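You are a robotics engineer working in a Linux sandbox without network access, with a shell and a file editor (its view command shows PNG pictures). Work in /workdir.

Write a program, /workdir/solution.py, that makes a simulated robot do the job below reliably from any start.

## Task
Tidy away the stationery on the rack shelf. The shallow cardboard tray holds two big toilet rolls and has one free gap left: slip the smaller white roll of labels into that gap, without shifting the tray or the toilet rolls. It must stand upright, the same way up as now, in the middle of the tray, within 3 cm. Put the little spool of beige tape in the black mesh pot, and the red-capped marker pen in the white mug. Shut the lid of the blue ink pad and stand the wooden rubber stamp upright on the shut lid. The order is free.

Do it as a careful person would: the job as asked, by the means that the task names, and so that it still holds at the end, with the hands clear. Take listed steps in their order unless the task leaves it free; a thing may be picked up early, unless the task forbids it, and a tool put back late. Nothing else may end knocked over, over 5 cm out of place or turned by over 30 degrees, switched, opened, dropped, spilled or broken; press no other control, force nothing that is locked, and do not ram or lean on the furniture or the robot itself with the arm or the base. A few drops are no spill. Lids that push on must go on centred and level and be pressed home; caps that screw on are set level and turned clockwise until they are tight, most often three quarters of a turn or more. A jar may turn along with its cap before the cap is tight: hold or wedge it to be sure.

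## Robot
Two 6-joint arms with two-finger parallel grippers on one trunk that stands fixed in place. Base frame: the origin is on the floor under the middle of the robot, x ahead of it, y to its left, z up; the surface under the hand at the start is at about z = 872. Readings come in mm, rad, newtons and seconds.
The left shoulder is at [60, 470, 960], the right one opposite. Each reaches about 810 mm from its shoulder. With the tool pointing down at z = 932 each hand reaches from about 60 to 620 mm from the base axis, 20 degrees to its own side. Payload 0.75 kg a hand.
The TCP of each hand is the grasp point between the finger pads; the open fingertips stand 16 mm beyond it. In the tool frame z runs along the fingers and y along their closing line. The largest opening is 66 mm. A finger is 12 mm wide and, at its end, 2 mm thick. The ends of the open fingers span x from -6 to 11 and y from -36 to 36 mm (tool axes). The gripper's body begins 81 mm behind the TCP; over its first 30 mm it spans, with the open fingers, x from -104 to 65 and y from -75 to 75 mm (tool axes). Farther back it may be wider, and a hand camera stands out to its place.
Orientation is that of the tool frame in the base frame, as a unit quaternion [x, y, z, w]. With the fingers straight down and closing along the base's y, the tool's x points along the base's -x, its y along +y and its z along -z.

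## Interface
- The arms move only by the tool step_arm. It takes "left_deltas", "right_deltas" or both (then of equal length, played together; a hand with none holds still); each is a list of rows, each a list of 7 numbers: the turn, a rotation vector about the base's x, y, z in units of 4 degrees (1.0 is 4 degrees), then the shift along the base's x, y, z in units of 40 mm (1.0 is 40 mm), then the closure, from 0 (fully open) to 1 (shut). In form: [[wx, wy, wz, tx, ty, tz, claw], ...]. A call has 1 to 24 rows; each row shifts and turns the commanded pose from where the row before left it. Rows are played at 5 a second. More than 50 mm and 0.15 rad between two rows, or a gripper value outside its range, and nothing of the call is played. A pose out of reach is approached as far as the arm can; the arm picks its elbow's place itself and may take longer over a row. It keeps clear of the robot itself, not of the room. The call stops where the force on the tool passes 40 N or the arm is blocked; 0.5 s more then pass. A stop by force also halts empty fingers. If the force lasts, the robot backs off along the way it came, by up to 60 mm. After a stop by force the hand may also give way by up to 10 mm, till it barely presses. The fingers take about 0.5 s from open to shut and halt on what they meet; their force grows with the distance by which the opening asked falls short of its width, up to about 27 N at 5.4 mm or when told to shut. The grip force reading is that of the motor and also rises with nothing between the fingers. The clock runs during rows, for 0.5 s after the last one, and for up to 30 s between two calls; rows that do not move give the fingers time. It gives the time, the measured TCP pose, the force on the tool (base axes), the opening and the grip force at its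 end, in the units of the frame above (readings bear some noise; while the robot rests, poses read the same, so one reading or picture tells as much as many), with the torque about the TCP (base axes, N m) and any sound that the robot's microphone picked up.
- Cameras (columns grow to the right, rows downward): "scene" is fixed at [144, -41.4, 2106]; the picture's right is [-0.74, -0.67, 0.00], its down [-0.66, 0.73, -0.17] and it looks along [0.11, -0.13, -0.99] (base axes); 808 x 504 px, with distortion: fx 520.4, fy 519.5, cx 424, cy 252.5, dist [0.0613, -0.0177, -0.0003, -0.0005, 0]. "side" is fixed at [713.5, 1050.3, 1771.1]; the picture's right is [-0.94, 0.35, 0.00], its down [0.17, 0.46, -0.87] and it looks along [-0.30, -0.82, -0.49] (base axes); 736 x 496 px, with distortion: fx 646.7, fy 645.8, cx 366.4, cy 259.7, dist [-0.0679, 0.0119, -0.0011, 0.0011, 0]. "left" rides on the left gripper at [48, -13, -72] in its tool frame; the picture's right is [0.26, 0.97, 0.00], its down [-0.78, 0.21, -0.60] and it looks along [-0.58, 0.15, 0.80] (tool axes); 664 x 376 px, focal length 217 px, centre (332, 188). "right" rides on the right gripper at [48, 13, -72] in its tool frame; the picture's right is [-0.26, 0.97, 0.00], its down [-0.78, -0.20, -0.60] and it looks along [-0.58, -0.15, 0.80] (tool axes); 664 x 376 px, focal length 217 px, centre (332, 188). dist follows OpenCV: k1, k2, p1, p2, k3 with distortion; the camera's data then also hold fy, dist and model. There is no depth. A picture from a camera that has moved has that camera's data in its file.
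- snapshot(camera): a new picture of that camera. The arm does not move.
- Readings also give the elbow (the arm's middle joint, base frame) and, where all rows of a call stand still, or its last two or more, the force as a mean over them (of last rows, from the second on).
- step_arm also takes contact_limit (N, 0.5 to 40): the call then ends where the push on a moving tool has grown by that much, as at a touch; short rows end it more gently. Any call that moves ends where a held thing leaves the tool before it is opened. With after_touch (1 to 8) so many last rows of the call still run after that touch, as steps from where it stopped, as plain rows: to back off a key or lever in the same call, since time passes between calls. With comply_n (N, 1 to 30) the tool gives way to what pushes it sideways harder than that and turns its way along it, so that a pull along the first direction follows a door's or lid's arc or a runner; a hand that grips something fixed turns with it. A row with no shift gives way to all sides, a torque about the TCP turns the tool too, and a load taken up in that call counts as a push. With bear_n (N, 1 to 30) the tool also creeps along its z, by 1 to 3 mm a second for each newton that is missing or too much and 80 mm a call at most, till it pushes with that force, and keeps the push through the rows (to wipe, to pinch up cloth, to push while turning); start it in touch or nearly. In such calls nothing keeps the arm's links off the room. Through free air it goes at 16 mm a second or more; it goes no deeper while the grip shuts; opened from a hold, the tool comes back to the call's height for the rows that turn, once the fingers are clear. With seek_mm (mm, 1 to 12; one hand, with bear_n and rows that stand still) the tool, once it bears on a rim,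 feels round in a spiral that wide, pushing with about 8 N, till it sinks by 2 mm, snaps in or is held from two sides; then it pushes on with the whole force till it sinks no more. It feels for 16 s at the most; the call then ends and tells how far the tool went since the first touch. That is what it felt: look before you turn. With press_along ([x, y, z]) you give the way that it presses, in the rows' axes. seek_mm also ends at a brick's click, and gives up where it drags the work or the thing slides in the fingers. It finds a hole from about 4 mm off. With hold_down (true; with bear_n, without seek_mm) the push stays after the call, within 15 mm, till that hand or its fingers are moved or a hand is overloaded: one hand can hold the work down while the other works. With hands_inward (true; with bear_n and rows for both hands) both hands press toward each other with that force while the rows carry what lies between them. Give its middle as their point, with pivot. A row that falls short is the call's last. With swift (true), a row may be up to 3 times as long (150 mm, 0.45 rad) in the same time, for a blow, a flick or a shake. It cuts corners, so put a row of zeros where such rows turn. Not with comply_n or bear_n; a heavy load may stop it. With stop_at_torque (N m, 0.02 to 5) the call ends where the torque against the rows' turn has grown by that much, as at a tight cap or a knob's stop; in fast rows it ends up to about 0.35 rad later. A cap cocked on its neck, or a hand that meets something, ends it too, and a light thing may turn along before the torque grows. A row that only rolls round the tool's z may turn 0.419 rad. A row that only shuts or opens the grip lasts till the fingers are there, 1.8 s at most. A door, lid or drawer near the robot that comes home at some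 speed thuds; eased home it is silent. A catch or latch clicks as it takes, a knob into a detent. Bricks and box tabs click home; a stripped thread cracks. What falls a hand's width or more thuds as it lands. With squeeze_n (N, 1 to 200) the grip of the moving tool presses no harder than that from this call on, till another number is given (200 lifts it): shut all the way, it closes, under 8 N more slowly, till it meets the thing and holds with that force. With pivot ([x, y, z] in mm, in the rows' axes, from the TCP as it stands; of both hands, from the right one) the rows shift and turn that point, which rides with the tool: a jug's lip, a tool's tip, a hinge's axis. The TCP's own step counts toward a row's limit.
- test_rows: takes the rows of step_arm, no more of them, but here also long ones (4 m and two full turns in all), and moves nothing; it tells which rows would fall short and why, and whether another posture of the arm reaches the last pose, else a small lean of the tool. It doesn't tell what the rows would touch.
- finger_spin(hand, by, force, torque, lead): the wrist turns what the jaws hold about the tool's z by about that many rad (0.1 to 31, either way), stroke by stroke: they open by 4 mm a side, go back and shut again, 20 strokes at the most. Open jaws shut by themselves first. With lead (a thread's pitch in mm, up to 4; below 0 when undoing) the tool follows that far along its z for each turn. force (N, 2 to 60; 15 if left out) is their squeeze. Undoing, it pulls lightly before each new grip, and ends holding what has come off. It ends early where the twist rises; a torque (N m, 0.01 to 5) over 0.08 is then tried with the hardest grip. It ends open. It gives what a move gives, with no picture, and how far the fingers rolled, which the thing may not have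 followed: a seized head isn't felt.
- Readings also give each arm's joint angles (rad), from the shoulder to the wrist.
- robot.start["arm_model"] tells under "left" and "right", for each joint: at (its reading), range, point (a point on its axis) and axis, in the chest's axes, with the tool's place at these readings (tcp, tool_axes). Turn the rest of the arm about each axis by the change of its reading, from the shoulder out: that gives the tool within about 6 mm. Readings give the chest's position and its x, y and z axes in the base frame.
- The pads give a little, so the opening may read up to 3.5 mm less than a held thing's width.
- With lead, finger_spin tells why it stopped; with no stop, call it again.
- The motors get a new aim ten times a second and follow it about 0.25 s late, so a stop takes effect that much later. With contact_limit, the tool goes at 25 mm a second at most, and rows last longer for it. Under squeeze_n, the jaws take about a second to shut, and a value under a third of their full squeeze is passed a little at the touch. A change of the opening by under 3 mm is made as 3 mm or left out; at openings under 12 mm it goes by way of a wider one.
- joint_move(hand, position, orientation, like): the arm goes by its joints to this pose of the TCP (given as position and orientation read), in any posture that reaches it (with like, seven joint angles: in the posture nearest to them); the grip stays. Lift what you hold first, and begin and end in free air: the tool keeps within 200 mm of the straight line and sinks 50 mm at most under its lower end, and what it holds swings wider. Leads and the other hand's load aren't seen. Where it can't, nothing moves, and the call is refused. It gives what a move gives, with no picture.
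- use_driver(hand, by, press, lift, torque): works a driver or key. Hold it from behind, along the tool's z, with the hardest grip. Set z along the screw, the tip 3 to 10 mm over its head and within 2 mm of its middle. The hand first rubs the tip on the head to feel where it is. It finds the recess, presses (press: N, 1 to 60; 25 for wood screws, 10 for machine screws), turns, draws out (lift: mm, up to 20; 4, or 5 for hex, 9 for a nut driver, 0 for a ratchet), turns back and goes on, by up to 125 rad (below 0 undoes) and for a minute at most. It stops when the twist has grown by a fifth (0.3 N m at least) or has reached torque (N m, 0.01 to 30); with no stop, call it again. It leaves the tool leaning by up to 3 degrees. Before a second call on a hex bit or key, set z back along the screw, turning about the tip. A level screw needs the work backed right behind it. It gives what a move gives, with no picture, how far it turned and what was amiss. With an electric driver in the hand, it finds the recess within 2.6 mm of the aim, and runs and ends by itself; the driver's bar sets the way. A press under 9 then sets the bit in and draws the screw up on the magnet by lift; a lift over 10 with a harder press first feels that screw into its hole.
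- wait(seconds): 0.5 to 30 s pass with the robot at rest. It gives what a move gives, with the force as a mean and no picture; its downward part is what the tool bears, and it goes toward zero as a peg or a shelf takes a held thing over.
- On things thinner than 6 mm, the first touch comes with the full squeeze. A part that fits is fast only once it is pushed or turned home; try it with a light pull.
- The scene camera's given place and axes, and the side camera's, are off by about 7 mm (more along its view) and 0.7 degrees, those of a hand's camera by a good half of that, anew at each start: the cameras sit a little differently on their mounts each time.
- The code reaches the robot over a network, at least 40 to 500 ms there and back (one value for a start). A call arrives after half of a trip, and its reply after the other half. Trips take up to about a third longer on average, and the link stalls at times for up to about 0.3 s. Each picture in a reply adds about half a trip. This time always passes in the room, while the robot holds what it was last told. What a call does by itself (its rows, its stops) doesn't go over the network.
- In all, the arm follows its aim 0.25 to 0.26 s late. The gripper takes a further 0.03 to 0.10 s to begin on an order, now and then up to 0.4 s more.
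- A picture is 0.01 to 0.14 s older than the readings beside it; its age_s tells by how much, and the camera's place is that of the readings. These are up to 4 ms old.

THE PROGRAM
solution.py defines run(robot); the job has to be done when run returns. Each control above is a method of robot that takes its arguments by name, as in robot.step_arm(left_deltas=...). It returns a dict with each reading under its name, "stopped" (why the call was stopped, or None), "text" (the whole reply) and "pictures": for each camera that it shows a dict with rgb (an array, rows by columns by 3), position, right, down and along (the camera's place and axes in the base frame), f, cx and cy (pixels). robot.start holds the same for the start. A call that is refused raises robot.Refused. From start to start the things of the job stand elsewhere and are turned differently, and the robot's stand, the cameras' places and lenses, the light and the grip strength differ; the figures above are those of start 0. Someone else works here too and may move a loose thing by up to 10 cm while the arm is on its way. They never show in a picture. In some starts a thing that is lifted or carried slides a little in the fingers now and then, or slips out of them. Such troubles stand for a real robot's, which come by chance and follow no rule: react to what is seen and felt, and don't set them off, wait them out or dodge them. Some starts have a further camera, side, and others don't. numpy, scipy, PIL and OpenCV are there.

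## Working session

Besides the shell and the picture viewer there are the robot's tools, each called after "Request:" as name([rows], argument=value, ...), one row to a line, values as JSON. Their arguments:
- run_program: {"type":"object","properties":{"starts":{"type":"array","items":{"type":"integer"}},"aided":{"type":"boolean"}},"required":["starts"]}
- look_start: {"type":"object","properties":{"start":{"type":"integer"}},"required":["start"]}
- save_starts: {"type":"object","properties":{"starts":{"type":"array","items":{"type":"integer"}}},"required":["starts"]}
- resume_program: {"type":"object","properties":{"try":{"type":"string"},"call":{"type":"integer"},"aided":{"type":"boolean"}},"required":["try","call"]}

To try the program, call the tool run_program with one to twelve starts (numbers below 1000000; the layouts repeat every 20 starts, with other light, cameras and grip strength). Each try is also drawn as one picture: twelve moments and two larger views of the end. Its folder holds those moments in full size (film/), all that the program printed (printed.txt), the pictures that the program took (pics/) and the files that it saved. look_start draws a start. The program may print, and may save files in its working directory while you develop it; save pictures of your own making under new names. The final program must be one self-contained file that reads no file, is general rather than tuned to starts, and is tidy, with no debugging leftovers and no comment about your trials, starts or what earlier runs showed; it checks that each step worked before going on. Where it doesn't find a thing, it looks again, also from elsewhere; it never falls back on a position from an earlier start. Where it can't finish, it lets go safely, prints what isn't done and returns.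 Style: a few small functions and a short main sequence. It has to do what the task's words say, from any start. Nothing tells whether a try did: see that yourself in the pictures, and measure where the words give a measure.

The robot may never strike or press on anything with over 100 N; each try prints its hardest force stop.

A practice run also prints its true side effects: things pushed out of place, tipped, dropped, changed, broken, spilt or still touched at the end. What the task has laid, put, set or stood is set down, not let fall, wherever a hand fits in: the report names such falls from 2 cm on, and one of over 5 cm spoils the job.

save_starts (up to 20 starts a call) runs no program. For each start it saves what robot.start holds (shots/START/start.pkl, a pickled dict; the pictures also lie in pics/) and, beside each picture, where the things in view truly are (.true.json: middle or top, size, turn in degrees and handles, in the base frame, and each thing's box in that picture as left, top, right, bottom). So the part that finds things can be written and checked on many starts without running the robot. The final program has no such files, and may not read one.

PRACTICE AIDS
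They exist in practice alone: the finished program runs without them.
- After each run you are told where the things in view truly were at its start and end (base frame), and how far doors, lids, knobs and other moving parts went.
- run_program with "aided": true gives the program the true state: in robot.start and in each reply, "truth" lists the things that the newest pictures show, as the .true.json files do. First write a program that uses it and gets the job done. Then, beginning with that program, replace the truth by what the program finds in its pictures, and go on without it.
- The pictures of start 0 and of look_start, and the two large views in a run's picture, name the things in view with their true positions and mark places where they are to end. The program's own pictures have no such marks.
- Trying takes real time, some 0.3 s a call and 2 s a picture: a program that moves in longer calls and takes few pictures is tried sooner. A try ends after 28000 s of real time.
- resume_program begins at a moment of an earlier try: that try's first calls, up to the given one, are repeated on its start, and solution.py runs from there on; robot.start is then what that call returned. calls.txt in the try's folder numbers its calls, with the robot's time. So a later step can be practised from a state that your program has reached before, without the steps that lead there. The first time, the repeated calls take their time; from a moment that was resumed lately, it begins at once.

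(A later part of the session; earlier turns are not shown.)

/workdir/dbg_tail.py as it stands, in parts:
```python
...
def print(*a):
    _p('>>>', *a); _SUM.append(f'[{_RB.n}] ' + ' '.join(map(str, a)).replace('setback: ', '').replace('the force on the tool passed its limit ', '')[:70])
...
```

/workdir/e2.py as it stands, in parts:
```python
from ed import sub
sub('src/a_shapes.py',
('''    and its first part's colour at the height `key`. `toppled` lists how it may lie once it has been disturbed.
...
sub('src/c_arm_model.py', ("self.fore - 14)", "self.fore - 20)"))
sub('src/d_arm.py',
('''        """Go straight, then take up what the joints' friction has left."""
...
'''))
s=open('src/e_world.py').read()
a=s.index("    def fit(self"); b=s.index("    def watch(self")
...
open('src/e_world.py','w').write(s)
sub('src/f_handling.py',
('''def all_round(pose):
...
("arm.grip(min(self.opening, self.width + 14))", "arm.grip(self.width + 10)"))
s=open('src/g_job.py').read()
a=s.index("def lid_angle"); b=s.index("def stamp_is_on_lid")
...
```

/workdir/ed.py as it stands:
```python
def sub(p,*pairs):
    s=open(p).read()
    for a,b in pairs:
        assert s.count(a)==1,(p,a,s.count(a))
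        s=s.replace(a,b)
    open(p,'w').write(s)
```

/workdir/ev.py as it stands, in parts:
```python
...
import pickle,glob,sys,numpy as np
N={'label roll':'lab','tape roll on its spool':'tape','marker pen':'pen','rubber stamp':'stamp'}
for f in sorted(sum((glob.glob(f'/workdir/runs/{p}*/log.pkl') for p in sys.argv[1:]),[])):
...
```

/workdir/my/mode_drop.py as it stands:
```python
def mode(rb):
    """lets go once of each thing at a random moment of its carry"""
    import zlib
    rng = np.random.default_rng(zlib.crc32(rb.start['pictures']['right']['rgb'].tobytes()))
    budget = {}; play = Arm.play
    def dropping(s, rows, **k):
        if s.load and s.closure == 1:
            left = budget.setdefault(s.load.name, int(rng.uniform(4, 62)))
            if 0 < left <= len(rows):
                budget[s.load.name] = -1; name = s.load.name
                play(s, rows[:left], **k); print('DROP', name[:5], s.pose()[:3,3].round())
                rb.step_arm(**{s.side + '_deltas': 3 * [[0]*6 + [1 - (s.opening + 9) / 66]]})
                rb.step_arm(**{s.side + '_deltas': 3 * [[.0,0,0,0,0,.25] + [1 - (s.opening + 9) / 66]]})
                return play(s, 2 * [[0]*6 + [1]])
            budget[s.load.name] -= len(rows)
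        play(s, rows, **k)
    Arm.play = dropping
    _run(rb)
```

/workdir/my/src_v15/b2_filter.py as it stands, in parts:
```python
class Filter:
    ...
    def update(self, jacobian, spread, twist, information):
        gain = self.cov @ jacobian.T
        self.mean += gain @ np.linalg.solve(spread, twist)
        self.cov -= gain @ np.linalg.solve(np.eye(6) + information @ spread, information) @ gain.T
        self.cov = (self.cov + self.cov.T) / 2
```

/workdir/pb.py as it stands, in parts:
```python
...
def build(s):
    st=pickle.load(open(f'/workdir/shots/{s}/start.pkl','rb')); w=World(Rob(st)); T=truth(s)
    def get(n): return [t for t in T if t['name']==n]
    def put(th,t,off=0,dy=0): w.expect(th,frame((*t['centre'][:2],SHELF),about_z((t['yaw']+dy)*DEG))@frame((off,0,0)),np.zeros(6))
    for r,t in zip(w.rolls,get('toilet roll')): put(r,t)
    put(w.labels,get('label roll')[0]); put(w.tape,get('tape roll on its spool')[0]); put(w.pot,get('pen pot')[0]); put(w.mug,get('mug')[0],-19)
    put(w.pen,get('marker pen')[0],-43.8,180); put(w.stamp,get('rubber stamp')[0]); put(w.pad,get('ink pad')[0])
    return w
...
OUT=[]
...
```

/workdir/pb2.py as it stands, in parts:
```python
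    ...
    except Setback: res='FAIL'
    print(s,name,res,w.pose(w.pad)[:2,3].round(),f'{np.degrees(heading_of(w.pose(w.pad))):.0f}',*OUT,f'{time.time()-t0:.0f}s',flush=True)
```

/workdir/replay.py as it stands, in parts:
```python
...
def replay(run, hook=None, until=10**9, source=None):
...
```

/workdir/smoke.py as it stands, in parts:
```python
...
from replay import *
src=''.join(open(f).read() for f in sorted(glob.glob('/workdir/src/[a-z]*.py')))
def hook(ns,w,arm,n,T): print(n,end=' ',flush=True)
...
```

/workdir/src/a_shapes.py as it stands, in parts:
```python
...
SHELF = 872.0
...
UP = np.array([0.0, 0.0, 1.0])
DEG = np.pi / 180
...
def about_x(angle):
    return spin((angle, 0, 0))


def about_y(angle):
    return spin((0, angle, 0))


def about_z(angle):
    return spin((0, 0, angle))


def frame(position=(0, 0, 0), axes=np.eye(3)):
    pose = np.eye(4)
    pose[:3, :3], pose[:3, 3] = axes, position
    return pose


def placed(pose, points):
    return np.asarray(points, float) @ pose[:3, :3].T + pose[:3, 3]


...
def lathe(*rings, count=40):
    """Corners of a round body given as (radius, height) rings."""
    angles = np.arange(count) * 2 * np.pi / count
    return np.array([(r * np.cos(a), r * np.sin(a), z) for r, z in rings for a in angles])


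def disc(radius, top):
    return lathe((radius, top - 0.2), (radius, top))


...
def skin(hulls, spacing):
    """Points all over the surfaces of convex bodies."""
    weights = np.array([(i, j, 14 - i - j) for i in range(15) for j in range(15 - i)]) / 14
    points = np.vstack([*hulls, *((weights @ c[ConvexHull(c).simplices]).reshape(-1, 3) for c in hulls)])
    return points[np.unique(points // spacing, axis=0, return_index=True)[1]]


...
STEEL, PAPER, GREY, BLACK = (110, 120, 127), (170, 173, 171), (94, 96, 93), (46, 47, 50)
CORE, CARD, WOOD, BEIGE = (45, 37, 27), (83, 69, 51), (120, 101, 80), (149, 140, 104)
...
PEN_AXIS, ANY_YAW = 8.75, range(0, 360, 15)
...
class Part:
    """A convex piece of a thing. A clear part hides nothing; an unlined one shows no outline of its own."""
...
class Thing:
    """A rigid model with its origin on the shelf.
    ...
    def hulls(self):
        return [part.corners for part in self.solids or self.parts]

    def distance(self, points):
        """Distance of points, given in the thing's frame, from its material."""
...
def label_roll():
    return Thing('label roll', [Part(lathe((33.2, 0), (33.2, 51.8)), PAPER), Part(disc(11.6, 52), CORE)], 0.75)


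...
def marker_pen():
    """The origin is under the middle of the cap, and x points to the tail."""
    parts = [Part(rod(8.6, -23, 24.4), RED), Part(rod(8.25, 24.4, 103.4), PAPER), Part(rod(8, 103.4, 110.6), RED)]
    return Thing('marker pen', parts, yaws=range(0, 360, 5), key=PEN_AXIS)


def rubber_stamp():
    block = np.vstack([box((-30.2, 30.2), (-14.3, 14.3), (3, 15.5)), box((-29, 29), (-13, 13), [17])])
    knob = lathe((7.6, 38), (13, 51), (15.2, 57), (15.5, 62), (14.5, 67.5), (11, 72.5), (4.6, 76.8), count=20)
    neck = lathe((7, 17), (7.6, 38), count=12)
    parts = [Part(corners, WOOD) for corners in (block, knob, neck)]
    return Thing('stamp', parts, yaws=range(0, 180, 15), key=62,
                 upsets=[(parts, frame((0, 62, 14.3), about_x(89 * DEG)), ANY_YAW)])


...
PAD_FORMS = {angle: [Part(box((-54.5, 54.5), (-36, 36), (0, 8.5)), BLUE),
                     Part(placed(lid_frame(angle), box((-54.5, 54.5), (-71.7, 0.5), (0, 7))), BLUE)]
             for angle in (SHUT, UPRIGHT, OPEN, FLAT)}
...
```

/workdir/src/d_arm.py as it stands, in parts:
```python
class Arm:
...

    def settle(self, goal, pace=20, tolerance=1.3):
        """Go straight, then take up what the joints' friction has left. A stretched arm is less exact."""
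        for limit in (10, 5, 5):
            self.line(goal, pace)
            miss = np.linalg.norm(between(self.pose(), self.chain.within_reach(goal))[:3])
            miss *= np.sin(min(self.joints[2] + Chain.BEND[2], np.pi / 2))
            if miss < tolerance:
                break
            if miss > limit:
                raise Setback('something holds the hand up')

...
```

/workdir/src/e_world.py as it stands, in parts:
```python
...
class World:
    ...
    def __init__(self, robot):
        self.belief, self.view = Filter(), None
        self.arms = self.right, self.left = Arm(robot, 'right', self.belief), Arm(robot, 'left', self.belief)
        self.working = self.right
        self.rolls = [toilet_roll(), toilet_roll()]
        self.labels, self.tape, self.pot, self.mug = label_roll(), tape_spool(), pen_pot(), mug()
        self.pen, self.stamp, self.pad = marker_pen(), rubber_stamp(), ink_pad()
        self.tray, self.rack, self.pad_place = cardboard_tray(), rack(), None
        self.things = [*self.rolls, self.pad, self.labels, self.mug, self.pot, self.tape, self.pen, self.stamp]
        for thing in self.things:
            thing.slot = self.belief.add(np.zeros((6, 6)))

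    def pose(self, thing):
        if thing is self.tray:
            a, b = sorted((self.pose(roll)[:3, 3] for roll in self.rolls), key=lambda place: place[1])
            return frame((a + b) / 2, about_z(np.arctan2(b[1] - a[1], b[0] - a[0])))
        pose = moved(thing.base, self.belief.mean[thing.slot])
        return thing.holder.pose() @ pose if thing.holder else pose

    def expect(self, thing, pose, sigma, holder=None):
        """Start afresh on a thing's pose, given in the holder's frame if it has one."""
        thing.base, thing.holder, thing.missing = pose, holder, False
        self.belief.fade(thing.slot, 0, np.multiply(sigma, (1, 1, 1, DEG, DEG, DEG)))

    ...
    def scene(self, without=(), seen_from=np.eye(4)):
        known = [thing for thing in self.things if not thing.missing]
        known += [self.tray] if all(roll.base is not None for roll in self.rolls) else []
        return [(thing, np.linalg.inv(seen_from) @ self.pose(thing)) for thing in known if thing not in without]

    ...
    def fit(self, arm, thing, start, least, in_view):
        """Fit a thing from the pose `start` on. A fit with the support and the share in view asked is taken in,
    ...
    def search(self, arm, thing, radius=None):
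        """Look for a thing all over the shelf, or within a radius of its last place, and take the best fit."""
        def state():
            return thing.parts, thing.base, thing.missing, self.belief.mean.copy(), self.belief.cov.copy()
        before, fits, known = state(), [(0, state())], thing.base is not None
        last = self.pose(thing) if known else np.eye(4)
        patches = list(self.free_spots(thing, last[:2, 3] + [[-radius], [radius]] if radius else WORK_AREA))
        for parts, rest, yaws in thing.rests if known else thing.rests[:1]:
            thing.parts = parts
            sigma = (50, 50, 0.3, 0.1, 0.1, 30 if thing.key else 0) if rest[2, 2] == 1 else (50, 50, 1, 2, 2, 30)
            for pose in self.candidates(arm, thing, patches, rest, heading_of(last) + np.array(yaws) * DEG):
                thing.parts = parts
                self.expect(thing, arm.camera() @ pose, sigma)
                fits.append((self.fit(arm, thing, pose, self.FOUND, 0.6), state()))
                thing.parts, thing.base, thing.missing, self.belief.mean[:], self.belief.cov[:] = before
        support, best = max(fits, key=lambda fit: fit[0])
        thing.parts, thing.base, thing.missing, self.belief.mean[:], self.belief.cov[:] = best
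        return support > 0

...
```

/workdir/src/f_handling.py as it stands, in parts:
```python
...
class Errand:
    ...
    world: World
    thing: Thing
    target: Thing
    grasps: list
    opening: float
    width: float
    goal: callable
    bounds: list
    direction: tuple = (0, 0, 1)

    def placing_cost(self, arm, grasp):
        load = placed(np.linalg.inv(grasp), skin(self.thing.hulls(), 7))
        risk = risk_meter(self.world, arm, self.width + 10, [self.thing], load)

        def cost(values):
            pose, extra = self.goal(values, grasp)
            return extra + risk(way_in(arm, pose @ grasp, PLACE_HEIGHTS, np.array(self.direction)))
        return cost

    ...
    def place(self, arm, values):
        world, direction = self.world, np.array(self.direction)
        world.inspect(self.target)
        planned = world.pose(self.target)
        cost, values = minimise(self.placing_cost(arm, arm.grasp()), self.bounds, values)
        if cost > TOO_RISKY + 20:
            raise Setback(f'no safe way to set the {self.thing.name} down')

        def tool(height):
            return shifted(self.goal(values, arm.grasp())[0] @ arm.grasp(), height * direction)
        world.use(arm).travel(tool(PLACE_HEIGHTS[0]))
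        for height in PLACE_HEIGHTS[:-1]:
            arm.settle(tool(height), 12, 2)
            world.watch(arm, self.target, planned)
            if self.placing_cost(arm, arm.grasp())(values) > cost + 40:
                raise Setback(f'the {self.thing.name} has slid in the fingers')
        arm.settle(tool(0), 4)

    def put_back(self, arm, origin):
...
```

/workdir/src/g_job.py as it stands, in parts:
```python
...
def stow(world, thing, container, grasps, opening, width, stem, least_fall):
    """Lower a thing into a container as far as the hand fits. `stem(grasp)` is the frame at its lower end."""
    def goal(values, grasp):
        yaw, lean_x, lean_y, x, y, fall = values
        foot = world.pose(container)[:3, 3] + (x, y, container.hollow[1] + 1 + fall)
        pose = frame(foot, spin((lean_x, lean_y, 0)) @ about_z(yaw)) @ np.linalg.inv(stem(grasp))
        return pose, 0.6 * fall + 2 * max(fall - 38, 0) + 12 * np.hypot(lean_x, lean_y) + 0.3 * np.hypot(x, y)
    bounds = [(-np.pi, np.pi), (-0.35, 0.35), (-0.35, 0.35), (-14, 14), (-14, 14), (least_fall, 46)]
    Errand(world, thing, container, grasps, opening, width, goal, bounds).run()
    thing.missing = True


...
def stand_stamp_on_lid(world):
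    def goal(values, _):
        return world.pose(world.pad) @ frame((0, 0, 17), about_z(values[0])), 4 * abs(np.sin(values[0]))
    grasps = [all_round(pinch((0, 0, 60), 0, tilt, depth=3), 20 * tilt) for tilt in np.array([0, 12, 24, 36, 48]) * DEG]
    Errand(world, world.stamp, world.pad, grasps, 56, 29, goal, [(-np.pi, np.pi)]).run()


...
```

```bash
cd /workdir && export OMP_NUM_THREADS=1 && python - <<'E'
from ed import sub
sub('src/d_arm.py',("def settle(self, goal, pace=20, tolerance=1.3):","def settle(self, goal, pace=20, tolerance=1.3, limits=(10, 5, 5)):"),("for limit in (10, 5, 5):","for limit in limits:"))
sub('src/f_handling.py',("        arm.settle(tool(0), 4)\n","        arm.settle(tool(0), 4, 1.3, (12, 12) if self.touches_down else (10, 5, 5))\n"),
("    direction: tuple = (0, 0, 1)\n","    direction: tuple = (0, 0, 1)\n    touches_down: bool = True\n"))
sub('src/g_job.py',("goal, bounds).run()\n    thing.missing","goal, bounds, touches_down=least_fall < 5).run()\n    thing.missing"),
("np.array([0, 12, 24, 36, 48]) * DEG]","np.arange(0, 85, 12) * DEG]"))
sub('src/a_shapes.py',
("""    return Thing('label roll', [Part(lathe((33.2, 0), (33.2, 51.8)), PAPER), Part(disc(11.6, 52), CORE)], 0.75)""",
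"""    parts = [Part(lathe((33.2, 0), (33.2, 51.8)), PAPER), Part(disc(11.6, 52), CORE)]
    return Thing('label roll', parts, 0.75, upsets=[(parts, frame(13.5 * UP, about_x(24 * DEG)), ANY_YAW[::2])])"""),
("""    return Thing('marker pen', parts, yaws=range(0, 360, 5), key=PEN_AXIS)""",
"""    yaws = range(0, 360, 5)
    propped = frame(5 * UP, about_y(-14 * DEG)), frame(27 * UP, about_y(14 * DEG))
    return Thing('marker pen', parts, yaws=yaws, key=PEN_AXIS, upsets=[(parts, rest, yaws) for rest in propped])"""),
("""    return Thing('stamp', parts, yaws=range(0, 180, 15), key=62,
                 upsets=[(parts, frame((0, 62, 14.3), about_x(89 * DEG)), ANY_YAW)])""",
"""    toppled = frame((0, 62, 14.3), about_x(89 * DEG)), frame((-59, 0, 34), about_y(108 * DEG))
    return Thing('stamp', parts, yaws=ANY_YAW[:12], key=62, upsets=[(parts, rest, ANY_YAW) for rest in toppled])"""))
sub('src/e_world.py',("else (50, 50, 1, 2, 2, 30)","else (50, 50, 5, 10, 10, 30)"))
E
cat > seek.py <<'E'
"""searches with the present source on the pictures of a log: python seek.py RUN thing first last"""
import sys,glob,time
from replay import *
new={}; exec(compile(''.join(open(f).read() for f in sorted(glob.glob('/workdir/src/[a-z]*.py'))),'new','exec'),new)
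run,attr,a,b=sys.argv[1],sys.argv[2],int(sys.argv[3]),int(sys.argv[4])
TN={'labels':'label roll','tape':'tape roll on its spool','pen':'marker pen','stamp':'rubber stamp'}[attr]; MID={'labels':(0,0,26),'tape':(0,0,21),'pen':(43.8,0,9),'stamp':(0,0,39)}[attr]
def hook(ns,w,arm,n,T):
    if n<a or arm.load: return
    import copy
    old=getattr(w,attr); th=new[{'labels':'label_roll','tape':'tape_spool','pen':'marker_pen','stamp':'rubber_stamp'}[attr]]()
    th.slot,th.base,th.handled=old.slot,old.base,True
    W=new['World'].__new__(new['World']); W.__dict__.update(w.__dict__); W.things=[th if t is old else t for t in w.things]
    keep=w.belief.mean.copy(),w.belief.cov.copy(); t0=time.time(); S=[]
    W.fit=lambda *x: (S.append(new['World'].fit(W,*x)),S[-1])[1]
    if W.search(arm,th):
        P=W.pose(th); t=T.get(TN,{}); print(n,f'{max(S):.2f}','err',new['placed'](P,MID)-t.get('centre',0),'tilt',round(np.degrees(np.arccos(min(P[2,2],1)))),t.get('tilt'),f'{time.time()-t0:.0f}s',flush=True)
    else: print(n,'-',end=' ',flush=True)
    w.belief.mean[:],w.belief.cov[:]=keep
replay(run,hook,b)
E
(python seek.py 021_start18 labels 36 66 > my/o1.txt 2>&1; python seek.py 021_start18 stamp 179 196 >> my/o1.txt 2>&1) & python seek.py 021_start17 stamp 155 166 > my/o2.txt 2>&1; wait; grep -v setback my/o1.txt my/o2.txt -h
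```

```text
36 0.76 err [-7.2 -3.8  0. ] tilt 0 0 4s
39 0.70 err [-7.7 -3.5  1.1] tilt 1 0 3s
42 0.66 err [-7.3 -3.9  0. ] tilt 0 0 4s
Traceback (most recent call last):
  File "/workdir/seek.py", line 19, in <module>
    replay(run,hook,b)
    ~~~~~~^^^^^^^^^^^^
  File "/workdir/replay.py", line 24, in replay
    try: ns['run'](rb)
         ~~~~~~~~~^^^^
  File "sol", line 1251, in run
  File "sol", line 1238, in achieve
  File "sol", line 1047, in put_labels_in_gap
  File "sol", line 1023, in run
  File "sol", line 431, in succeeds
  File "sol", line 991, in place
  File "sol", line 862, in inspect
  File "/workdir/replay.py", line 20, in lk
    box['w'] = w; out = look(w, arm)
                        ~~~~^^^^^^^^
  File "sol", line 777, in look
  File "sol", line 554, in view
  File "/workdir/replay.py", line 17, in snapshot
    def snapshot(s, camera): return s.nxt('snap')
                                    ~~~~~^^^^^^^^
  File "/workdir/replay.py", line 15, in nxt
    assert k == kind, (s.n, k, kind); s.last = r; return r
           ^^^^^^^^^
AssertionError: (59, 'step', 'snap')
Traceback (most recent call last):
  File "/workdir/seek.py", line 19, in <module>
    replay(run,hook,b)
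    ~~~~~~^^^^^^^^^^^^
  File "/workdir/replay.py", line 24, in replay
    try: ns['run'](rb)
         ~~~~~~~~~^^^^
  File "sol", line 1251, in run
  File "sol", line 1238, in achieve
  File "sol", line 1047, in put_labels_in_gap
  File "sol", line 1023, in run
  File "sol", line 431, in succeeds
  File "sol", line 991, in place
  File "sol", line 862, in inspect
  File "/workdir/replay.py", line 20, in lk
    box['w'] = w; out = look(w, arm)
                        ~~~~^^^^^^^^
  File "sol", line 777, in look
  File "sol", line 554, in view
  File "/workdir/replay.py", line 17, in snapshot
    def snapshot(s, camera): return s.nxt('snap')
                                    ~~~~~^^^^^^^^
  File "/workdir/replay.py", line 15, in nxt
    assert k == kind, (s.n, k, kind); s.last = r; return r
           ^^^^^^^^^
AssertionError: (59, 'step', 'snap')
Traceback (most recent call last):
  File "/workdir/seek.py", line 19, in <module>
    replay(run,hook,b)
    ~~~~~~^^^^^^^^^^^^
  File "/workdir/replay.py", line 24, in replay
    try: ns['run'](rb)
         ~~~~~~~~~^^^^
  File "sol", line 1251, in run
  File "sol", line 1238, in achieve
  File "sol", line 1047, in put_labels_in_gap
  File "sol", line 1021, in run
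  File "sol", line 986, in pick
  File "/workdir/replay.py", line 20, in lk
    box['w'] = w; out = look(w, arm)
                        ~~~~^^^^^^^^
  File "sol", line 777, in look
  File "sol", line 554, in view
  File "/workdir/replay.py", line 17, in snapshot
    def snapshot(s, camera): return s.nxt('snap')
                                    ~~~~~^^^^^^^^
  File "/workdir/replay.py", line 15, in nxt
    assert k == kind, (s.n, k, kind); s.last = r; return r
           ^^^^^^^^^
AssertionError: (32, 'step', 'snap')
```

```bash
cd /workdir && export OMP_NUM_THREADS=1 && python - <<'E'
from ed import sub
sub('replay.py',("    try: ns['run'](rb)\n","""    ns['print'] = lambda *a: None
    if 'DROP' in open(f'/workdir/runs/{run}/dbg.txt').read():
        ns['_run'] = ns['run']; exec(open('/workdir/my/mode_drop.py').read(), ns); ns['run'] = ns['mode']
    try: ns['run'](rb)
"""))
E
(python seek.py 021_start18 labels 60 76 > my/o1.txt 2>&1; python seek.py 021_start18 stamp 179 196 >> my/o1.txt 2>&1) & python seek.py 021_start17 stamp 155 166 > my/o2.txt 2>&1; wait; tail -n 20 my/o1.txt my/o2.txt | cut -c1-150
```

```text
==> my/o1.txt <==
62 0.68 err [-7.3 -4.   2.4] tilt 26 24 8s
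64 0.64 err [-10.4  -3.9   5. ] tilt 25 24 7s
66 - 68 - 70 0.60 err [-8.7 -2.4  1.7] tilt 23 24 6s
72 - 74 - 76 - 179 - 182 0.85 err [-4.7 -4.1 -2.3] tilt 106 108 3s
184 - 187 - 189 0.70 err [-4.6 -8.7 -5.7] tilt 86 108 1s
192 0.74 err [-5.3 -4.3 -0.2] tilt 109 108 2s
194 0.76 err [-5.  -4.   2.2] tilt 109 108 6s
196 0.85 err [-4.3 -4.1 -2.3] tilt 106 108 3s

==> my/o2.txt <==
155 - 157 0.80 err [-4.4  3.8  8.5] tilt 83 71 2s
159 0.68 err [-3.5  3.2 11.2] tilt 88 71 3s
160 0.70 err [-3.6  2.9 12.2] tilt 87 71 3s
162 0.66 err [-4.2  2.1 10.6] tilt 88 71 4s
164 0.67 err [-4.   3.2 11.1] tilt 88 71 3s
165 0.68 err [-3.9  3.2 10.8] tilt 88 71 3s
```

```bash
cd /workdir && export OMP_NUM_THREADS=1 && python - <<'E'
from ed import sub
sub('src/a_shapes.py',("""    toppled = frame((0, 62, 14.3), about_x(89 * DEG)), frame((-59, 0, 34), about_y(108 * DEG))
""","""    toppled = (frame((0, 62, 14.3), about_x(89 * DEG)), frame((0, 59, -4), about_x(71 * DEG)),
               frame((-59, 0, 34), about_y(108 * DEG)))
"""))
E
cat > pb3.py <<'E'
"""feasibility for upset things: python pb3.py thing rest starts seed"""
from pb import *
name,k=sys.argv[1],int(sys.argv[2]); ok=0
for s in eval(sys.argv[3]):
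    w=build(s); rng=np.random.default_rng(int(sys.argv[4])*100+s); th=getattr(w,name)
    if name!='labels': w.expect(w.labels,w.pose(w.tray)@frame((0,15,4)),np.zeros(6))
    if name in('stamp','pen'): w.tape.missing=True; w.pad.parts=PAD_FORMS[0]
    tgt={'stamp':w.pad,'tape':w.pot,'pen':w.mug,'labels':w.rolls[0]}[name]; a,b=w.pose(th)[:3,3],w.pose(tgt)[:3,3]
    for _ in range(300):
        p=frame(a+rng.uniform(0,1)*(b-a)+np.r_[rng.normal(0,50,2),0],about_z(rng.uniform(0,7)))@th.rests[k][1]; pts=placed(p,skin(th.hulls(),8))
        if pts[:,0].min()>180 and all(o.distance(placed(np.linalg.inv(q),pts)).min()>1 for o,q in w.scene([th])+[(w.rack,frame(SHELF*UP))]): break
    w.expect(th,p,np.zeros(6)); OUT.clear(); {'stamp':stand_stamp_on_lid,'tape':put_tape_in_pot,'pen':put_pen_in_mug,'labels':put_labels_in_gap}[name](w)
    print(s,p[:2,3].round(),'axis',p[:2,2].round(1),OUT[0].split(' q[')[0],flush=True)
E
python pb3.py stamp 1 "range(16)" 1 > my/o1.txt & python pb3.py stamp 3 "range(16)" 2 > my/o2.txt; wait; cat my/o1.txt my/o2.txt | cut -c1-90
```

```text
0 [467. -57.] axis [-0.6  0.8] r pick 4 t26 o-19 | place 6 t72 o-42
1 [392.  -0.] axis [0.6 0.8] FAIL
2 [435.  33.] axis [0.9 0.5] FAIL
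3 [256.  70.] axis [-0.3 -1. ] r pick 3 t31 o-157 | place 7 t60 o-41
4 [462. -20.] axis [ 0.3 -0.9] FAIL
5 [ 407. -109.] axis [-0.6  0.8] r pick 2 t31 o-52 | place 3 t60 o-73
6 [224.  85.] axis [ 0.4 -0.9] r pick 2 t31 o-135 | place 3 t60 o-81
7 [400.  31.] axis [-0.9 -0.4] r pick 5 t41 o-131 | place 2 t48 o-60
8 [252. -55.] axis [ 0.5 -0.9] r pick 2 t29 o-189 | place 6 t60 o-41
9 [245.   7.] axis [ 0.8 -0.6] r pick 19 t26 o-143 | place 6 t72 o-44
10 [369.  -2.] axis [-1.  -0.2] l pick 4 t41 o-55 | place 3 t48 o-103
11 [386. -72.] axis [-1.   0.1] l pick 5 t41 o-43 | place 3 t48 o-70
12 [352.  10.] axis [ 0.1 -1. ] r pick 2 t31 o-152 | place 8 t60 o-21
13 [ 439. -103.] axis [-0.9  0.4] l pick 4 t41 o-51 | place 3 t48 o-42
14 [413.  18.] axis [-1.  -0.2] r pick 26 t34 o-130 | place 4 t72 o-41
15 [287.  16.] axis [-0.5 -0.9] r pick 2 t31 o-193 | place 4 t60 o-41
0 [306. -18.] axis [0.3 0.9] l pick 4 t26 o-145 | place 4 t84 o-179
1 [369.  67.] axis [-0.5 -0.8] r pick 3 t37 o-134 | place 6 t72 o-41
2 [340.  43.] axis [ 0.1 -0.9] r pick 4 t37 o-153 | place 7 t72 o-41
3 [476.  21.] axis [-0.9  0.1] r pick 7 t37 o-54 | place 6 t72 o-70
4 [ 370. -165.] axis [-0.3  0.9] r pick 2 t37 o-66 | place 5 t72 o-84
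5 [436.  88.] axis [0.2 0.9] l pick 3 t37 o-143 | place 4 t72 o-132
6 [281. -28.] axis [ 0.9 -0.2] FAIL
7 [373.  12.] axis [-0.6 -0.7] r pick 3 t37 o-174 | place 6 t72 o-42
8 [446.  46.] axis [ 0.4 -0.9] FAIL
9 [199. -66.] axis [0.9 0.1] r pick 2 t36 o-53 | place 4 t72 o-143
10 [368. -89.] axis [-0.9 -0.1] r pick 2 t36 o-189 | place 9 t72 o-22
11 [427.   4.] axis [-0.2 -0.9] r pick 31 t31 o-132 | place 15 t84 o-20
12 [286. 149.] axis [ 0.7 -0.7] l pick 2 t26 o-44 | place 5 t84 o-180
13 [413.  -6.] axis [-0.9  0.3] l pick 2 t36 o-127 | place 6 t72 o-199
14 [264. -13.] axis [1. 0.] l pick 42 t31 o-43 | place 6 t84 o-262
15 [ 294. -104.] axis [-0.7  0.7] r pick 1 t36 o-70 | place 4 t72 o-104
```

```bash
cd /workdir && ls && ls my | head -80 && cat build.sh && wc -l src/*.py && ls runs | tail -20
```

```text
__pycache__
bench.py
build.sh
cal1.py
cal2.py
cal3.py
cal4.py
dbg_tail.py
dev.py
e1.py
e2.py
ed.py
ev.py
fr.py
fr2.py
fr3.py
fr4.py
id1.py
id2.py
id3.py
id4.py
id5.py
id6.py
inhand.py
my
nud.py
off.py
pb.py
pb2.py
pb3.py
pics
plot.py
probe_head.py
r1.py
r2.py
r3.py
replay.py
runs
seek.py
shots
smoke.py
solution.py
src
start0
t1.py
t2.py
t3.py
t4.py
t5.py
t6.py
t7.py
t8.py
t9.py
tr.py
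X0.pkl
X3.pkl
X9.pkl
a.jpg
a.png
a.txt
b.txt
c.txt
d.txt
d1.py
fr3.png
id_007_start3.png
id_007_start9.png
lag.npy
m.png
mode.py
mode_drop.py
mode_pad.py
mode_resume.py
o0
o1
o1.txt
o2
o2.txt
o3
o9
pb_n1.txt
rec_009_start0.npy
rec_009_start1.npy
rec_009_start3.npy
rec_010_start2.npy
rec_010_start4.npy
rec_010_start5.npy
rec_010_start6.npy
rec_010_start7.npy
rec_010_start8.npy
right.png
scene0.png
scene12.png
scene18.png
scene6.png
src_v15
views.pkl
#!/bin/bash
# build.sh -> final solution.py ; build.sh dbg -> with the development tail
cd /workdir
cat src/[a-z]*.py > solution.py
[ "$1" = dbg ] && cat dbg_tail.py >> solution.py
python -m py_compile solution.py && wc -l solution.py
  250 src/a_shapes.py
  138 src/b1_vision.py
   32 src/b2_filter.py
   80 src/c_arm_model.py
  150 src/d_arm.py
  219 src/e_world.py
  165 src/f_handling.py
  224 src/g_job.py
 1258 total
015_start5
015_start6
015_start7
015_start8
016_start8
017_start8
018_start8
019_start1
019_start15
019_start6
020_start10
020_start11
020_start12
020_start13
020_start14
020_start9
021_start16
021_start17
021_start18
021_start19
```

```bash
cd /workdir && cat src/a_shapes.py src/b1_vision.py
```

```text
"""Tidy the stationery on the rack shelf.

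Each thing is a small 3-D model whose outlines are fitted to the hand cameras' pictures. One Kalman
filter holds the places of the things and the errors of the arms, so moves are planned in true
coordinates. Lengths are in mm, poses are 4 x 4 matrices.
"""
from dataclasses import dataclass
from itertools import product

import cv2
import numpy as np
from scipy.linalg import block_diag
from scipy.optimize import differential_evolution
from scipy.spatial import ConvexHull
from scipy.spatial.transform import Rotation

SHELF = 872.0
WORK_AREA = np.array([(160, -760), (735, 330)])
UP = np.array([0.0, 0.0, 1.0])
DEG = np.pi / 180


# ---------------------------------------------------------------- geometry

def spin(vector):
    return cv2.Rodrigues(np.asarray(vector, float))[0]


def about_x(angle):
    return spin((angle, 0, 0))


def about_y(angle):
    return spin((0, angle, 0))


def about_z(angle):
    return spin((0, 0, angle))


def frame(position=(0, 0, 0), axes=np.eye(3)):
    pose = np.eye(4)
    pose[:3, :3], pose[:3, 3] = axes, position
    return pose


def placed(pose, points):
    return np.asarray(points, float) @ pose[:3, :3].T + pose[:3, 3]


def shifted(pose, shift):
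    return frame(pose[:3, 3] + shift, pose[:3, :3])


def heading_of(pose):
    return np.arctan2(pose[1, 0], pose[0, 0])


def between(start, goal):
    """Shift and rotation vector that lead from one pose to the other."""
    turn = Rotation.from_matrix(goal[:3, :3] @ start[:3, :3].T).as_rotvec()
    return np.r_[goal[:3, 3] - start[:3, 3], turn]


def moved(pose, twist):
    return frame(pose[:3, 3] + twist[:3], spin(twist[3:]) @ pose[:3, :3])


def unit(vector):
    return vector / (np.linalg.norm(vector, axis=-1, keepdims=True) + 1e-9)


def box(xs, ys, zs):
    """All combinations of the coordinates: the corners of a box, or a grid."""
    return np.array(list(product(xs, ys, zs)), float)


def lathe(*rings, count=40):
    """Corners of a round body given as (radius, height) rings."""
    angles = np.arange(count) * 2 * np.pi / count
    return np.array([(r * np.cos(a), r * np.sin(a), z) for r, z in rings for a in angles])


def disc(radius, top):
    return lathe((radius, top - 0.2), (radius, top))


def rod(radius, start, end):
    """Corners of a round rod that lies on the shelf along x."""
    return lathe((radius, start), (radius, end), count=20)[:, ::-1] + (0, 0, PEN_AXIS)


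def skin(hulls, spacing):
    """Points all over the surfaces of convex bodies."""
    weights = np.array([(i, j, 14 - i - j) for i in range(15) for j in range(15 - i)]) / 14
    points = np.vstack([*hulls, *((weights @ c[ConvexHull(c).simplices]).reshape(-1, 3) for c in hulls)])
    return points[np.unique(points // spacing, axis=0, return_index=True)[1]]


# ---------------------------------------------------------------- models

def tint(rgb):
    """Log brightness, yellowness and redness; their differences hardly depend on the light."""
    mix = np.float32([[0.13, 0.5, 1.0], [0.13, 0.5, -1.0], [0.13, -1.0, 0.0]])
    return np.log(np.asarray(rgb, np.float32) + 20) @ mix


STEEL, PAPER, GREY, BLACK = (110, 120, 127), (170, 173, 171), (94, 96, 93), (46, 47, 50)
CORE, CARD, WOOD, BEIGE = (45, 37, 27), (83, 69, 51), (120, 101, 80), (149, 140, 104)
RED, BLUE, INK = (131, 61, 61), (27, 37, 73), (24, 25, 28)
PEN_AXIS, ANY_YAW = 8.75, range(0, 360, 15)
SHUT, UPRIGHT, OPEN, FLAT = 0, 88, 100, 180


class Part:
    """A convex piece of a thing. A clear part hides nothing; an unlined one shows no outline of its own."""

    def __init__(self, corners, colour, clear=False, lined=True):
        self.corners, self.tint, self.clear, self.lined = corners, tint(colour), clear, lined
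        self.planes = np.unique(ConvexHull(corners).equations.round(4), axis=0)
        self.centre = corners.mean(0)
        self.reach = np.linalg.norm(corners - self.centre, axis=1).max()

    def depth(self, eye, rays):
        """How far along each ray the part is met; infinite for a miss."""
        depths, aim = np.full(len(rays), np.inf), self.centre - eye
        close = (rays @ aim) ** 2 > (aim @ aim - self.reach ** 2) * np.einsum('ij,ij->i', rays, rays)
        if close.any():
            slope = self.planes[:, :3] @ rays[close].T + 1e-9
            crossing = -(self.planes[:, :3] @ eye + self.planes[:, 3])[:, None] / slope
            near = np.where(slope < 0, crossing, 0).max(0)
            depths[close] = np.where(near < np.where(slope > 0, crossing, np.inf).min(0), near, np.inf)
        return depths


class Thing:
    """A rigid model with its origin on the shelf.

    `clarity` is the support that a picture of it usually gives. A thing that is not round has `yaws` to try,
    and its first part's colour at the height `key`. Once disturbed, it may have come to rest otherwise:
    `upsets` lists the parts, pose and yaws for that. `solids` and `hollow` tell where a hand cannot go."""

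    def __init__(self, name, parts, clarity=0.8, yaws=(0,), key=None, upsets=(), solids=None, hollow=None):
        self.name, self.parts, self.clarity, self.key = name, parts, clarity, key
        self.rests, self.solids, self.hollow = [(parts, np.eye(4), yaws), *upsets], solids, hollow
        self.base = self.slot = self.holder = None
        self.missing, self.handled, self.stowed = True, False, False

    def hulls(self):
        return [part.corners for part in self.solids or self.parts]

    def distance(self, points):
        """Distance of points, given in the thing's frame, from its material."""
        gaps = np.min([(p.planes[:, :3] @ points.T + p.planes[:, 3:]).max(0) for p in self.solids or self.parts], 0)
        if self.hollow:
            radius, floor = self.hollow
            gaps = np.maximum(gaps, np.minimum(radius - np.hypot(*points[:, :2].T), points[:, 2] - floor))
        return gaps


def toilet_roll():
    body = Part(lathe((56, 4), (56, 100), (55.4, 101.8)), PAPER)
    floor = Part(lathe((88, 0), (88, 4), count=12), CARD, lined=False)
    return Thing('toilet roll', [body, Part(disc(20.3, 102), CORE), floor], 0.68, solids=[body])


def label_roll():
    parts = [Part(lathe((33.2, 0), (33.2, 51.8)), PAPER), Part(disc(11.6, 52), CORE)]
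    return Thing('label roll', parts, 0.75, upsets=[(parts, frame(13.5 * UP, about_x(24 * DEG)), ANY_YAW[::2])])


def tape_spool():
    pin = Part(lathe((3.9, 0), (3.9, 42), count=12), PAPER)
    parts = [Part(lathe((25, 11), (25, 30.6)), BEIGE), Part(disc(12.9, 31), PAPER), pin]
    return Thing('tape spool', parts, 0.82, upsets=[(parts, frame((0, 14, 1.8), about_x(27.5 * DEG)), ANY_YAW)])


def pen_pot():
    foot, rim = Part(lathe((39.6, 0), (39.6, 9)), BLACK), Part(lathe((40.1, 91.5), (40.1, 98)), BLACK, clear=True)
    with_margin = Part(lathe((40, 0), (52, 70), (52, 98)), BLACK)
    return Thing('mesh pot', [foot, rim], 0.62, solids=[with_margin], hollow=(37.5, 5))


def mug():
    body = Part(lathe((35, 0), (38, 6), (39.4, 94.8)), PAPER)
    any_handle = Part(lathe((50, 20), (77, 45), (77, 70), (60, 86), count=16), PAPER)
    return Thing('mug', [body, Part(disc(35.7, 95), GREY)], 0.52, solids=[body, any_handle], hollow=(34.5, 10))


def marker_pen():
    """The origin is under the middle of the cap, and x points to the tail."""
    parts = [Part(rod(8.6, -23, 24.4), RED), Part(rod(8.25, 24.4, 103.4), PAPER), Part(rod(8, 103.4, 110.6), RED)]
    yaws = range(0, 360, 5)
    propped = frame(5 * UP, about_y(-14 * DEG)), frame(27 * UP, about_y(14 * DEG))
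    return Thing('marker pen', parts, yaws=yaws, key=PEN_AXIS, upsets=[(parts, rest, yaws) for rest in propped])


def rubber_stamp():
    block = np.vstack([box((-30.2, 30.2), (-14.3, 14.3), (3, 15.5)), box((-29, 29), (-13, 13), [17])])
    knob = lathe((7.6, 38), (13, 51), (15.2, 57), (15.5, 62), (14.5, 67.5), (11, 72.5), (4.6, 76.8), count=20)
    neck = lathe((7, 17), (7.6, 38), count=12)
    parts = [Part(corners, WOOD) for corners in (block, knob, neck)]
    toppled = (frame((0, 62, 14.3), about_x(89 * DEG)), frame((0, 59, -4), about_x(71 * DEG)),
               frame((-59, 0, 34), about_y(108 * DEG)))
    return Thing('stamp', parts, yaws=ANY_YAW[:12], key=62, upsets=[(parts, rest, ANY_YAW) for rest in toppled])


def lid_frame(angle):
    """The ink pad's hinge runs along x; the shut lid points from it along -y."""
    return frame((0, 36, 9), about_x(-angle * DEG))


PAD_FORMS = {angle: [Part(box((-54.5, 54.5), (-36, 36), (0, 8.5)), BLUE),
                     Part(placed(lid_frame(angle), box((-54.5, 54.5), (-71.7, 0.5), (0, 7))), BLUE)]
             for angle in (SHUT, UPRIGHT, OPEN, FLAT)}


def ink_pad():
    upsets = [(PAD_FORMS[angle], np.eye(4), range(-48, 49, 8)) for angle in (SHUT, UPRIGHT, FLAT)]
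    return Thing('ink pad', PAD_FORMS[OPEN], yaws=range(0, 360, 8), key=9, upsets=upsets)


def cardboard_tray():
    walls = [box(xs, ys, (0, 30)) for xs, ys in (((-150, 150), (-80, -77)), ((-150, 150), (77, 80)),
                                                 ((-150, -147), (-80, 80)), ((147, 150), (-80, 80)))]
    return Thing('tray', [Part(c, CARD) for c in walls + [box((-150, 150), (-80, 80), (0, 4))]])


def rack():
    """The goods at the back of the shelf and the rack's sides."""
    zones = (((635, 900), (-400, 500), (0, 108)), ((550, 900), (130, 500), (0, 108)),
             ((100, 900), (-900, -765), (0, 400)), ((100, 900), (535, 700), (0, 400)))
    return Thing('rack', [Part(box(*zone), STEEL) for zone in zones])


def finger_hulls(opening):
    """The tips, shafts and roots of the two fingers, in the tool frame."""
    sections = [(16, (0.4, 10.2), (-0.45, 1.15)), (-6, (-7.4, 14.7), (1.7, 10.6)), (-27, (-20, 20), (3.5, 21)),
                (-42, (-27, 29), (4.5, 25)), (-60, (-20, 24), (5.5, 27))]
    return [np.vstack([box(xs, side * (opening / 2 + np.array(ys)), [z]) for z, xs, ys in sections[a:b]])
            for a, b in ((0, 2), (1, 3), (2, 5)) for side in (-1, 1)]


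def gripper_skin(opening):
    """Points on the fingers, their carriage and rail, the motor, the cameras and the wrist."""
    carriage = box((-20, 20), (-opening / 2 - 26, opening / 2 + 26), (-82, -60))
    body = [box((-37, 29), (-75, 75), (-96, -70)), box((-113, 12), (-28, 28), (-130, -90)),
            box((40, 61), (-21, 21), (-92, -71))]
    wrist = box((-42, 42), (-42, 42), (-240, -127))
    return np.vstack([skin(finger_hulls(opening), 6), skin([carriage, *body], 12), skin([wrist], 25)])


# ---------------------------------------------------------------- pictures

class View:
    """A hand camera's picture. All points and poses given to it are in the camera's frame."""

    def __init__(self, picture):
        tints = cv2.GaussianBlur(tint(picture['rgb']), (0, 0), 0.7)
        self.image = np.dstack([tints, np.ones_like(tints[..., 0])])
        self.focal, self.centre = picture['f'], np.array([picture['cx'], picture['cy']]) - 0.5

    def pixels(self, points):
        return points[..., :2] / np.maximum(points[..., 2:], 3) * self.focal + self.centre

    def rays(self, pixels):
        return np.c_[(pixels - self.centre) / self.focal, np.ones(len(pixels))]

    def cover(self, hulls):
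        free = np.ones(self.image.shape[:2], np.uint8)
        for corners in hulls:
            cv2.fillConvexPoly(free, cv2.convexHull(self.pixels(corners).astype(np.int32)), 0)
        self.image[..., 3] = cv2.erode(free, np.ones((5, 5)))

    def at(self, pixels):
        """The tints at these pixels, and whether they are in free view."""
        values = cv2.remap(self.image, pixels.astype(np.float32), None, cv2.INTER_LINEAR)
        return values[..., :3], values[..., 3] > 0.99

    def contrast(self, pixels, normals, width):
        (inside, free), (outside, also_free) = self.at(pixels - width * normals), self.at(pixels + width * normals)
        return inside - outside, free & also_free

    def area(self, corners, colour):
        """How many square mm of a colour show within the outline of a convex body."""
        region = np.zeros(self.image.shape[:2], np.uint8)
        cv2.fillConvexPoly(region, cv2.convexHull(self.pixels(corners).astype(np.int32)), 1)
        hues = self.image[region * self.image[..., 3] > 0][:, 1:3] - tint(STEEL)[1:]
        count = np.sum(likeness(hues, (tint(colour) - tint(STEEL))[1:]) > 0.85)
        return count * (corners[:, 2].mean() / self.focal) ** 2


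def likeness(seen, expected):
    """1 for equal contrasts, 0 for unrelated ones, -1 for opposite ones."""
    size = np.einsum('...i,...i', seen, seen) + np.einsum('...i,...i', expected, expected)
    return 2 * np.einsum('...i,...i', seen, expected) / (size + 0.001)


def first_hits(rays, scene):
    """The depth and the tint of the first opaque part on each ray."""
    nearest, tints = np.full(len(rays), np.inf), np.tile(tint(STEEL), (len(rays), 1))
    for thing, pose in scene:
        eye, local = -pose[:3, 3] @ pose[:3, :3], rays @ pose[:3, :3]
        for part in thing.parts:
            if not part.clear:
                depth = part.depth(eye, local)
                tints[depth < nearest] = part.tint
                nearest = np.minimum(nearest, depth)
    return nearest, tints


def silhouette(view, corners, spacing=3.0):
    """Points along the outline of a convex body, and the outline's outward normals in the picture."""
    order = cv2.convexHull(view.pixels(corners).astype(np.float32), returnPoints=False).ravel()
    ring = corners[np.r_[order, order[0]]]
    lengths = np.r_[0, np.cumsum(np.linalg.norm(np.diff(ring, axis=0), axis=1))]
    stations = np.arange(spacing / 2, lengths[-1], spacing)
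    points = np.stack([np.interp(stations, lengths, column) for column in ring.T], 1)
    along = unit(np.diff(view.pixels(ring), axis=0))[np.searchsorted(lengths, stations) - 1]
    return points, along[:, ::-1] * (1, -1)


class Outline:
    """The edges that a thing would show at a pose, among other things."""

    def __init__(self, view, thing, pose, others=()):
        parts = [part for part in thing.parts if part.lined]
        pieces = [silhouette(view, placed(pose, part.corners)) for part in parts]
        points, normals = (np.vstack(column) for column in zip(*pieces))
        tints = np.repeat([part.tint for part in parts], [len(p) for p, _ in pieces], 0)
        outside = view.rays(view.pixels(points) + 0.8 * normals)
        depth, behind = first_hits(outside, [(thing, pose)])
        own = (depth > points[:, 2] - 3) & (np.abs(tints - behind).sum(1) > 0.03)
        self.size = max(own.sum(), 1)
        depth, behind = first_hits(outside[own], [(thing, pose), *others])
        shown = (depth > points[own, 2] - 3) & (points[own, 2] > 15)
        self.view, self.points, self.normals = view, points[own][shown], normals[own][shown]
        self.contrasts = (tints[own] - behind)[shown]

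    def support(self, shifts=np.zeros((1, 3)), width=2.0):
        """For each shift: how well the picture bears the outline out, and the share of it in view."""
        if not len(self.points):
            return np.zeros((2, len(shifts)))
        width = np.hypot(width, 0.8 * self.view.focal / self.points[:, 2:])
        seen, free = self.view.contrast(self.view.pixels(self.points + shifts[:, None]), self.normals, width)
        count, match = free.sum(1), likeness(seen, self.contrasts)
        return (match * np.abs(match) * free).sum(1) / (count + 0.05 * self.size), count / self.size

    def offsets(self, reach):
        """How many pixels along its normal each point's edge lies, and how far that can be trusted."""
        steps = np.arange(-reach - 1, reach + 1.1, 0.5)
        normals = self.normals[:, None]
        pixels = self.view.pixels(self.points)[:, None] + steps[:, None] * normals
        slope = np.linalg.norm(self.view.contrast(pixels, normals, 0.7)[0] * (2, 1, 1), axis=2)
        seen, free = self.view.contrast(pixels, normals, 1.8)
        before, here, after = slope[:, :-2], slope[:, 1:-1], slope[:, 2:]
        quality = (likeness(seen, self.contrasts[:, None]).clip(0) + 0.3) * np.minimum(slope / 0.12, 1) * free
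        quality = quality[:, 1:-1] * (here >= before) * (here > after)
        best = np.arange(len(quality)), np.argmax(quality * np.exp(-0.5 * (steps[1:-1] / reach) ** 2), 1)
        fine = 0.25 * (before - after)[best] / np.minimum((before - 2 * here + after)[best], -1e-6)
        return steps[1:-1][best[1]] + np.clip(fine, -0.5, 0.5), quality[best] / 1.3

    def gradients(self, origin):
        """Pixels that each point moves along its normal for a twist of the thing about `origin`."""
        depth = self.points[:, 2:]
        slant = -(self.normals * self.points[:, :2]).sum(1, keepdims=True) / depth
        by_shift = np.c_[self.normals, slant] * self.view.focal / depth
        return np.c_[by_shift, np.cross(self.points - origin, by_shift)]


def fit_outline(view, thing, pose, spread, others, start):
    """Fit a thing's pose, expected at `pose` with covariance `spread`, from `start` on.

    Returns the twist from `pose` to the fit and the information that the picture gives about it."""
    twist, information = between(pose, start), np.zeros((6, 6))
    for reach in (7, 5, 3, 2, 2):
        now = moved(pose, twist)
        outline = Outline(view, thing, now, others)
        if len(outline.points) < 8:
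            break
        (offsets, trust), gradients = outline.offsets(reach), outline.gradients(now[:3, 3])
        offsets = offsets + gradients @ twist
        noise = np.hypot(1.2, 0.8 * view.focal / outline.points[:, 2])
        for scale in (1, 0.5, 0.3):
            weights = trust / noise ** 2 / (1 + ((offsets - gradients @ twist) / (scale * reach)) ** 2)
            information = gradients.T @ (gradients * weights[:, None])
            twist = np.linalg.solve(np.eye(6) + spread @ information, spread @ gradients.T @ (weights * offsets))
    return twist, information
```

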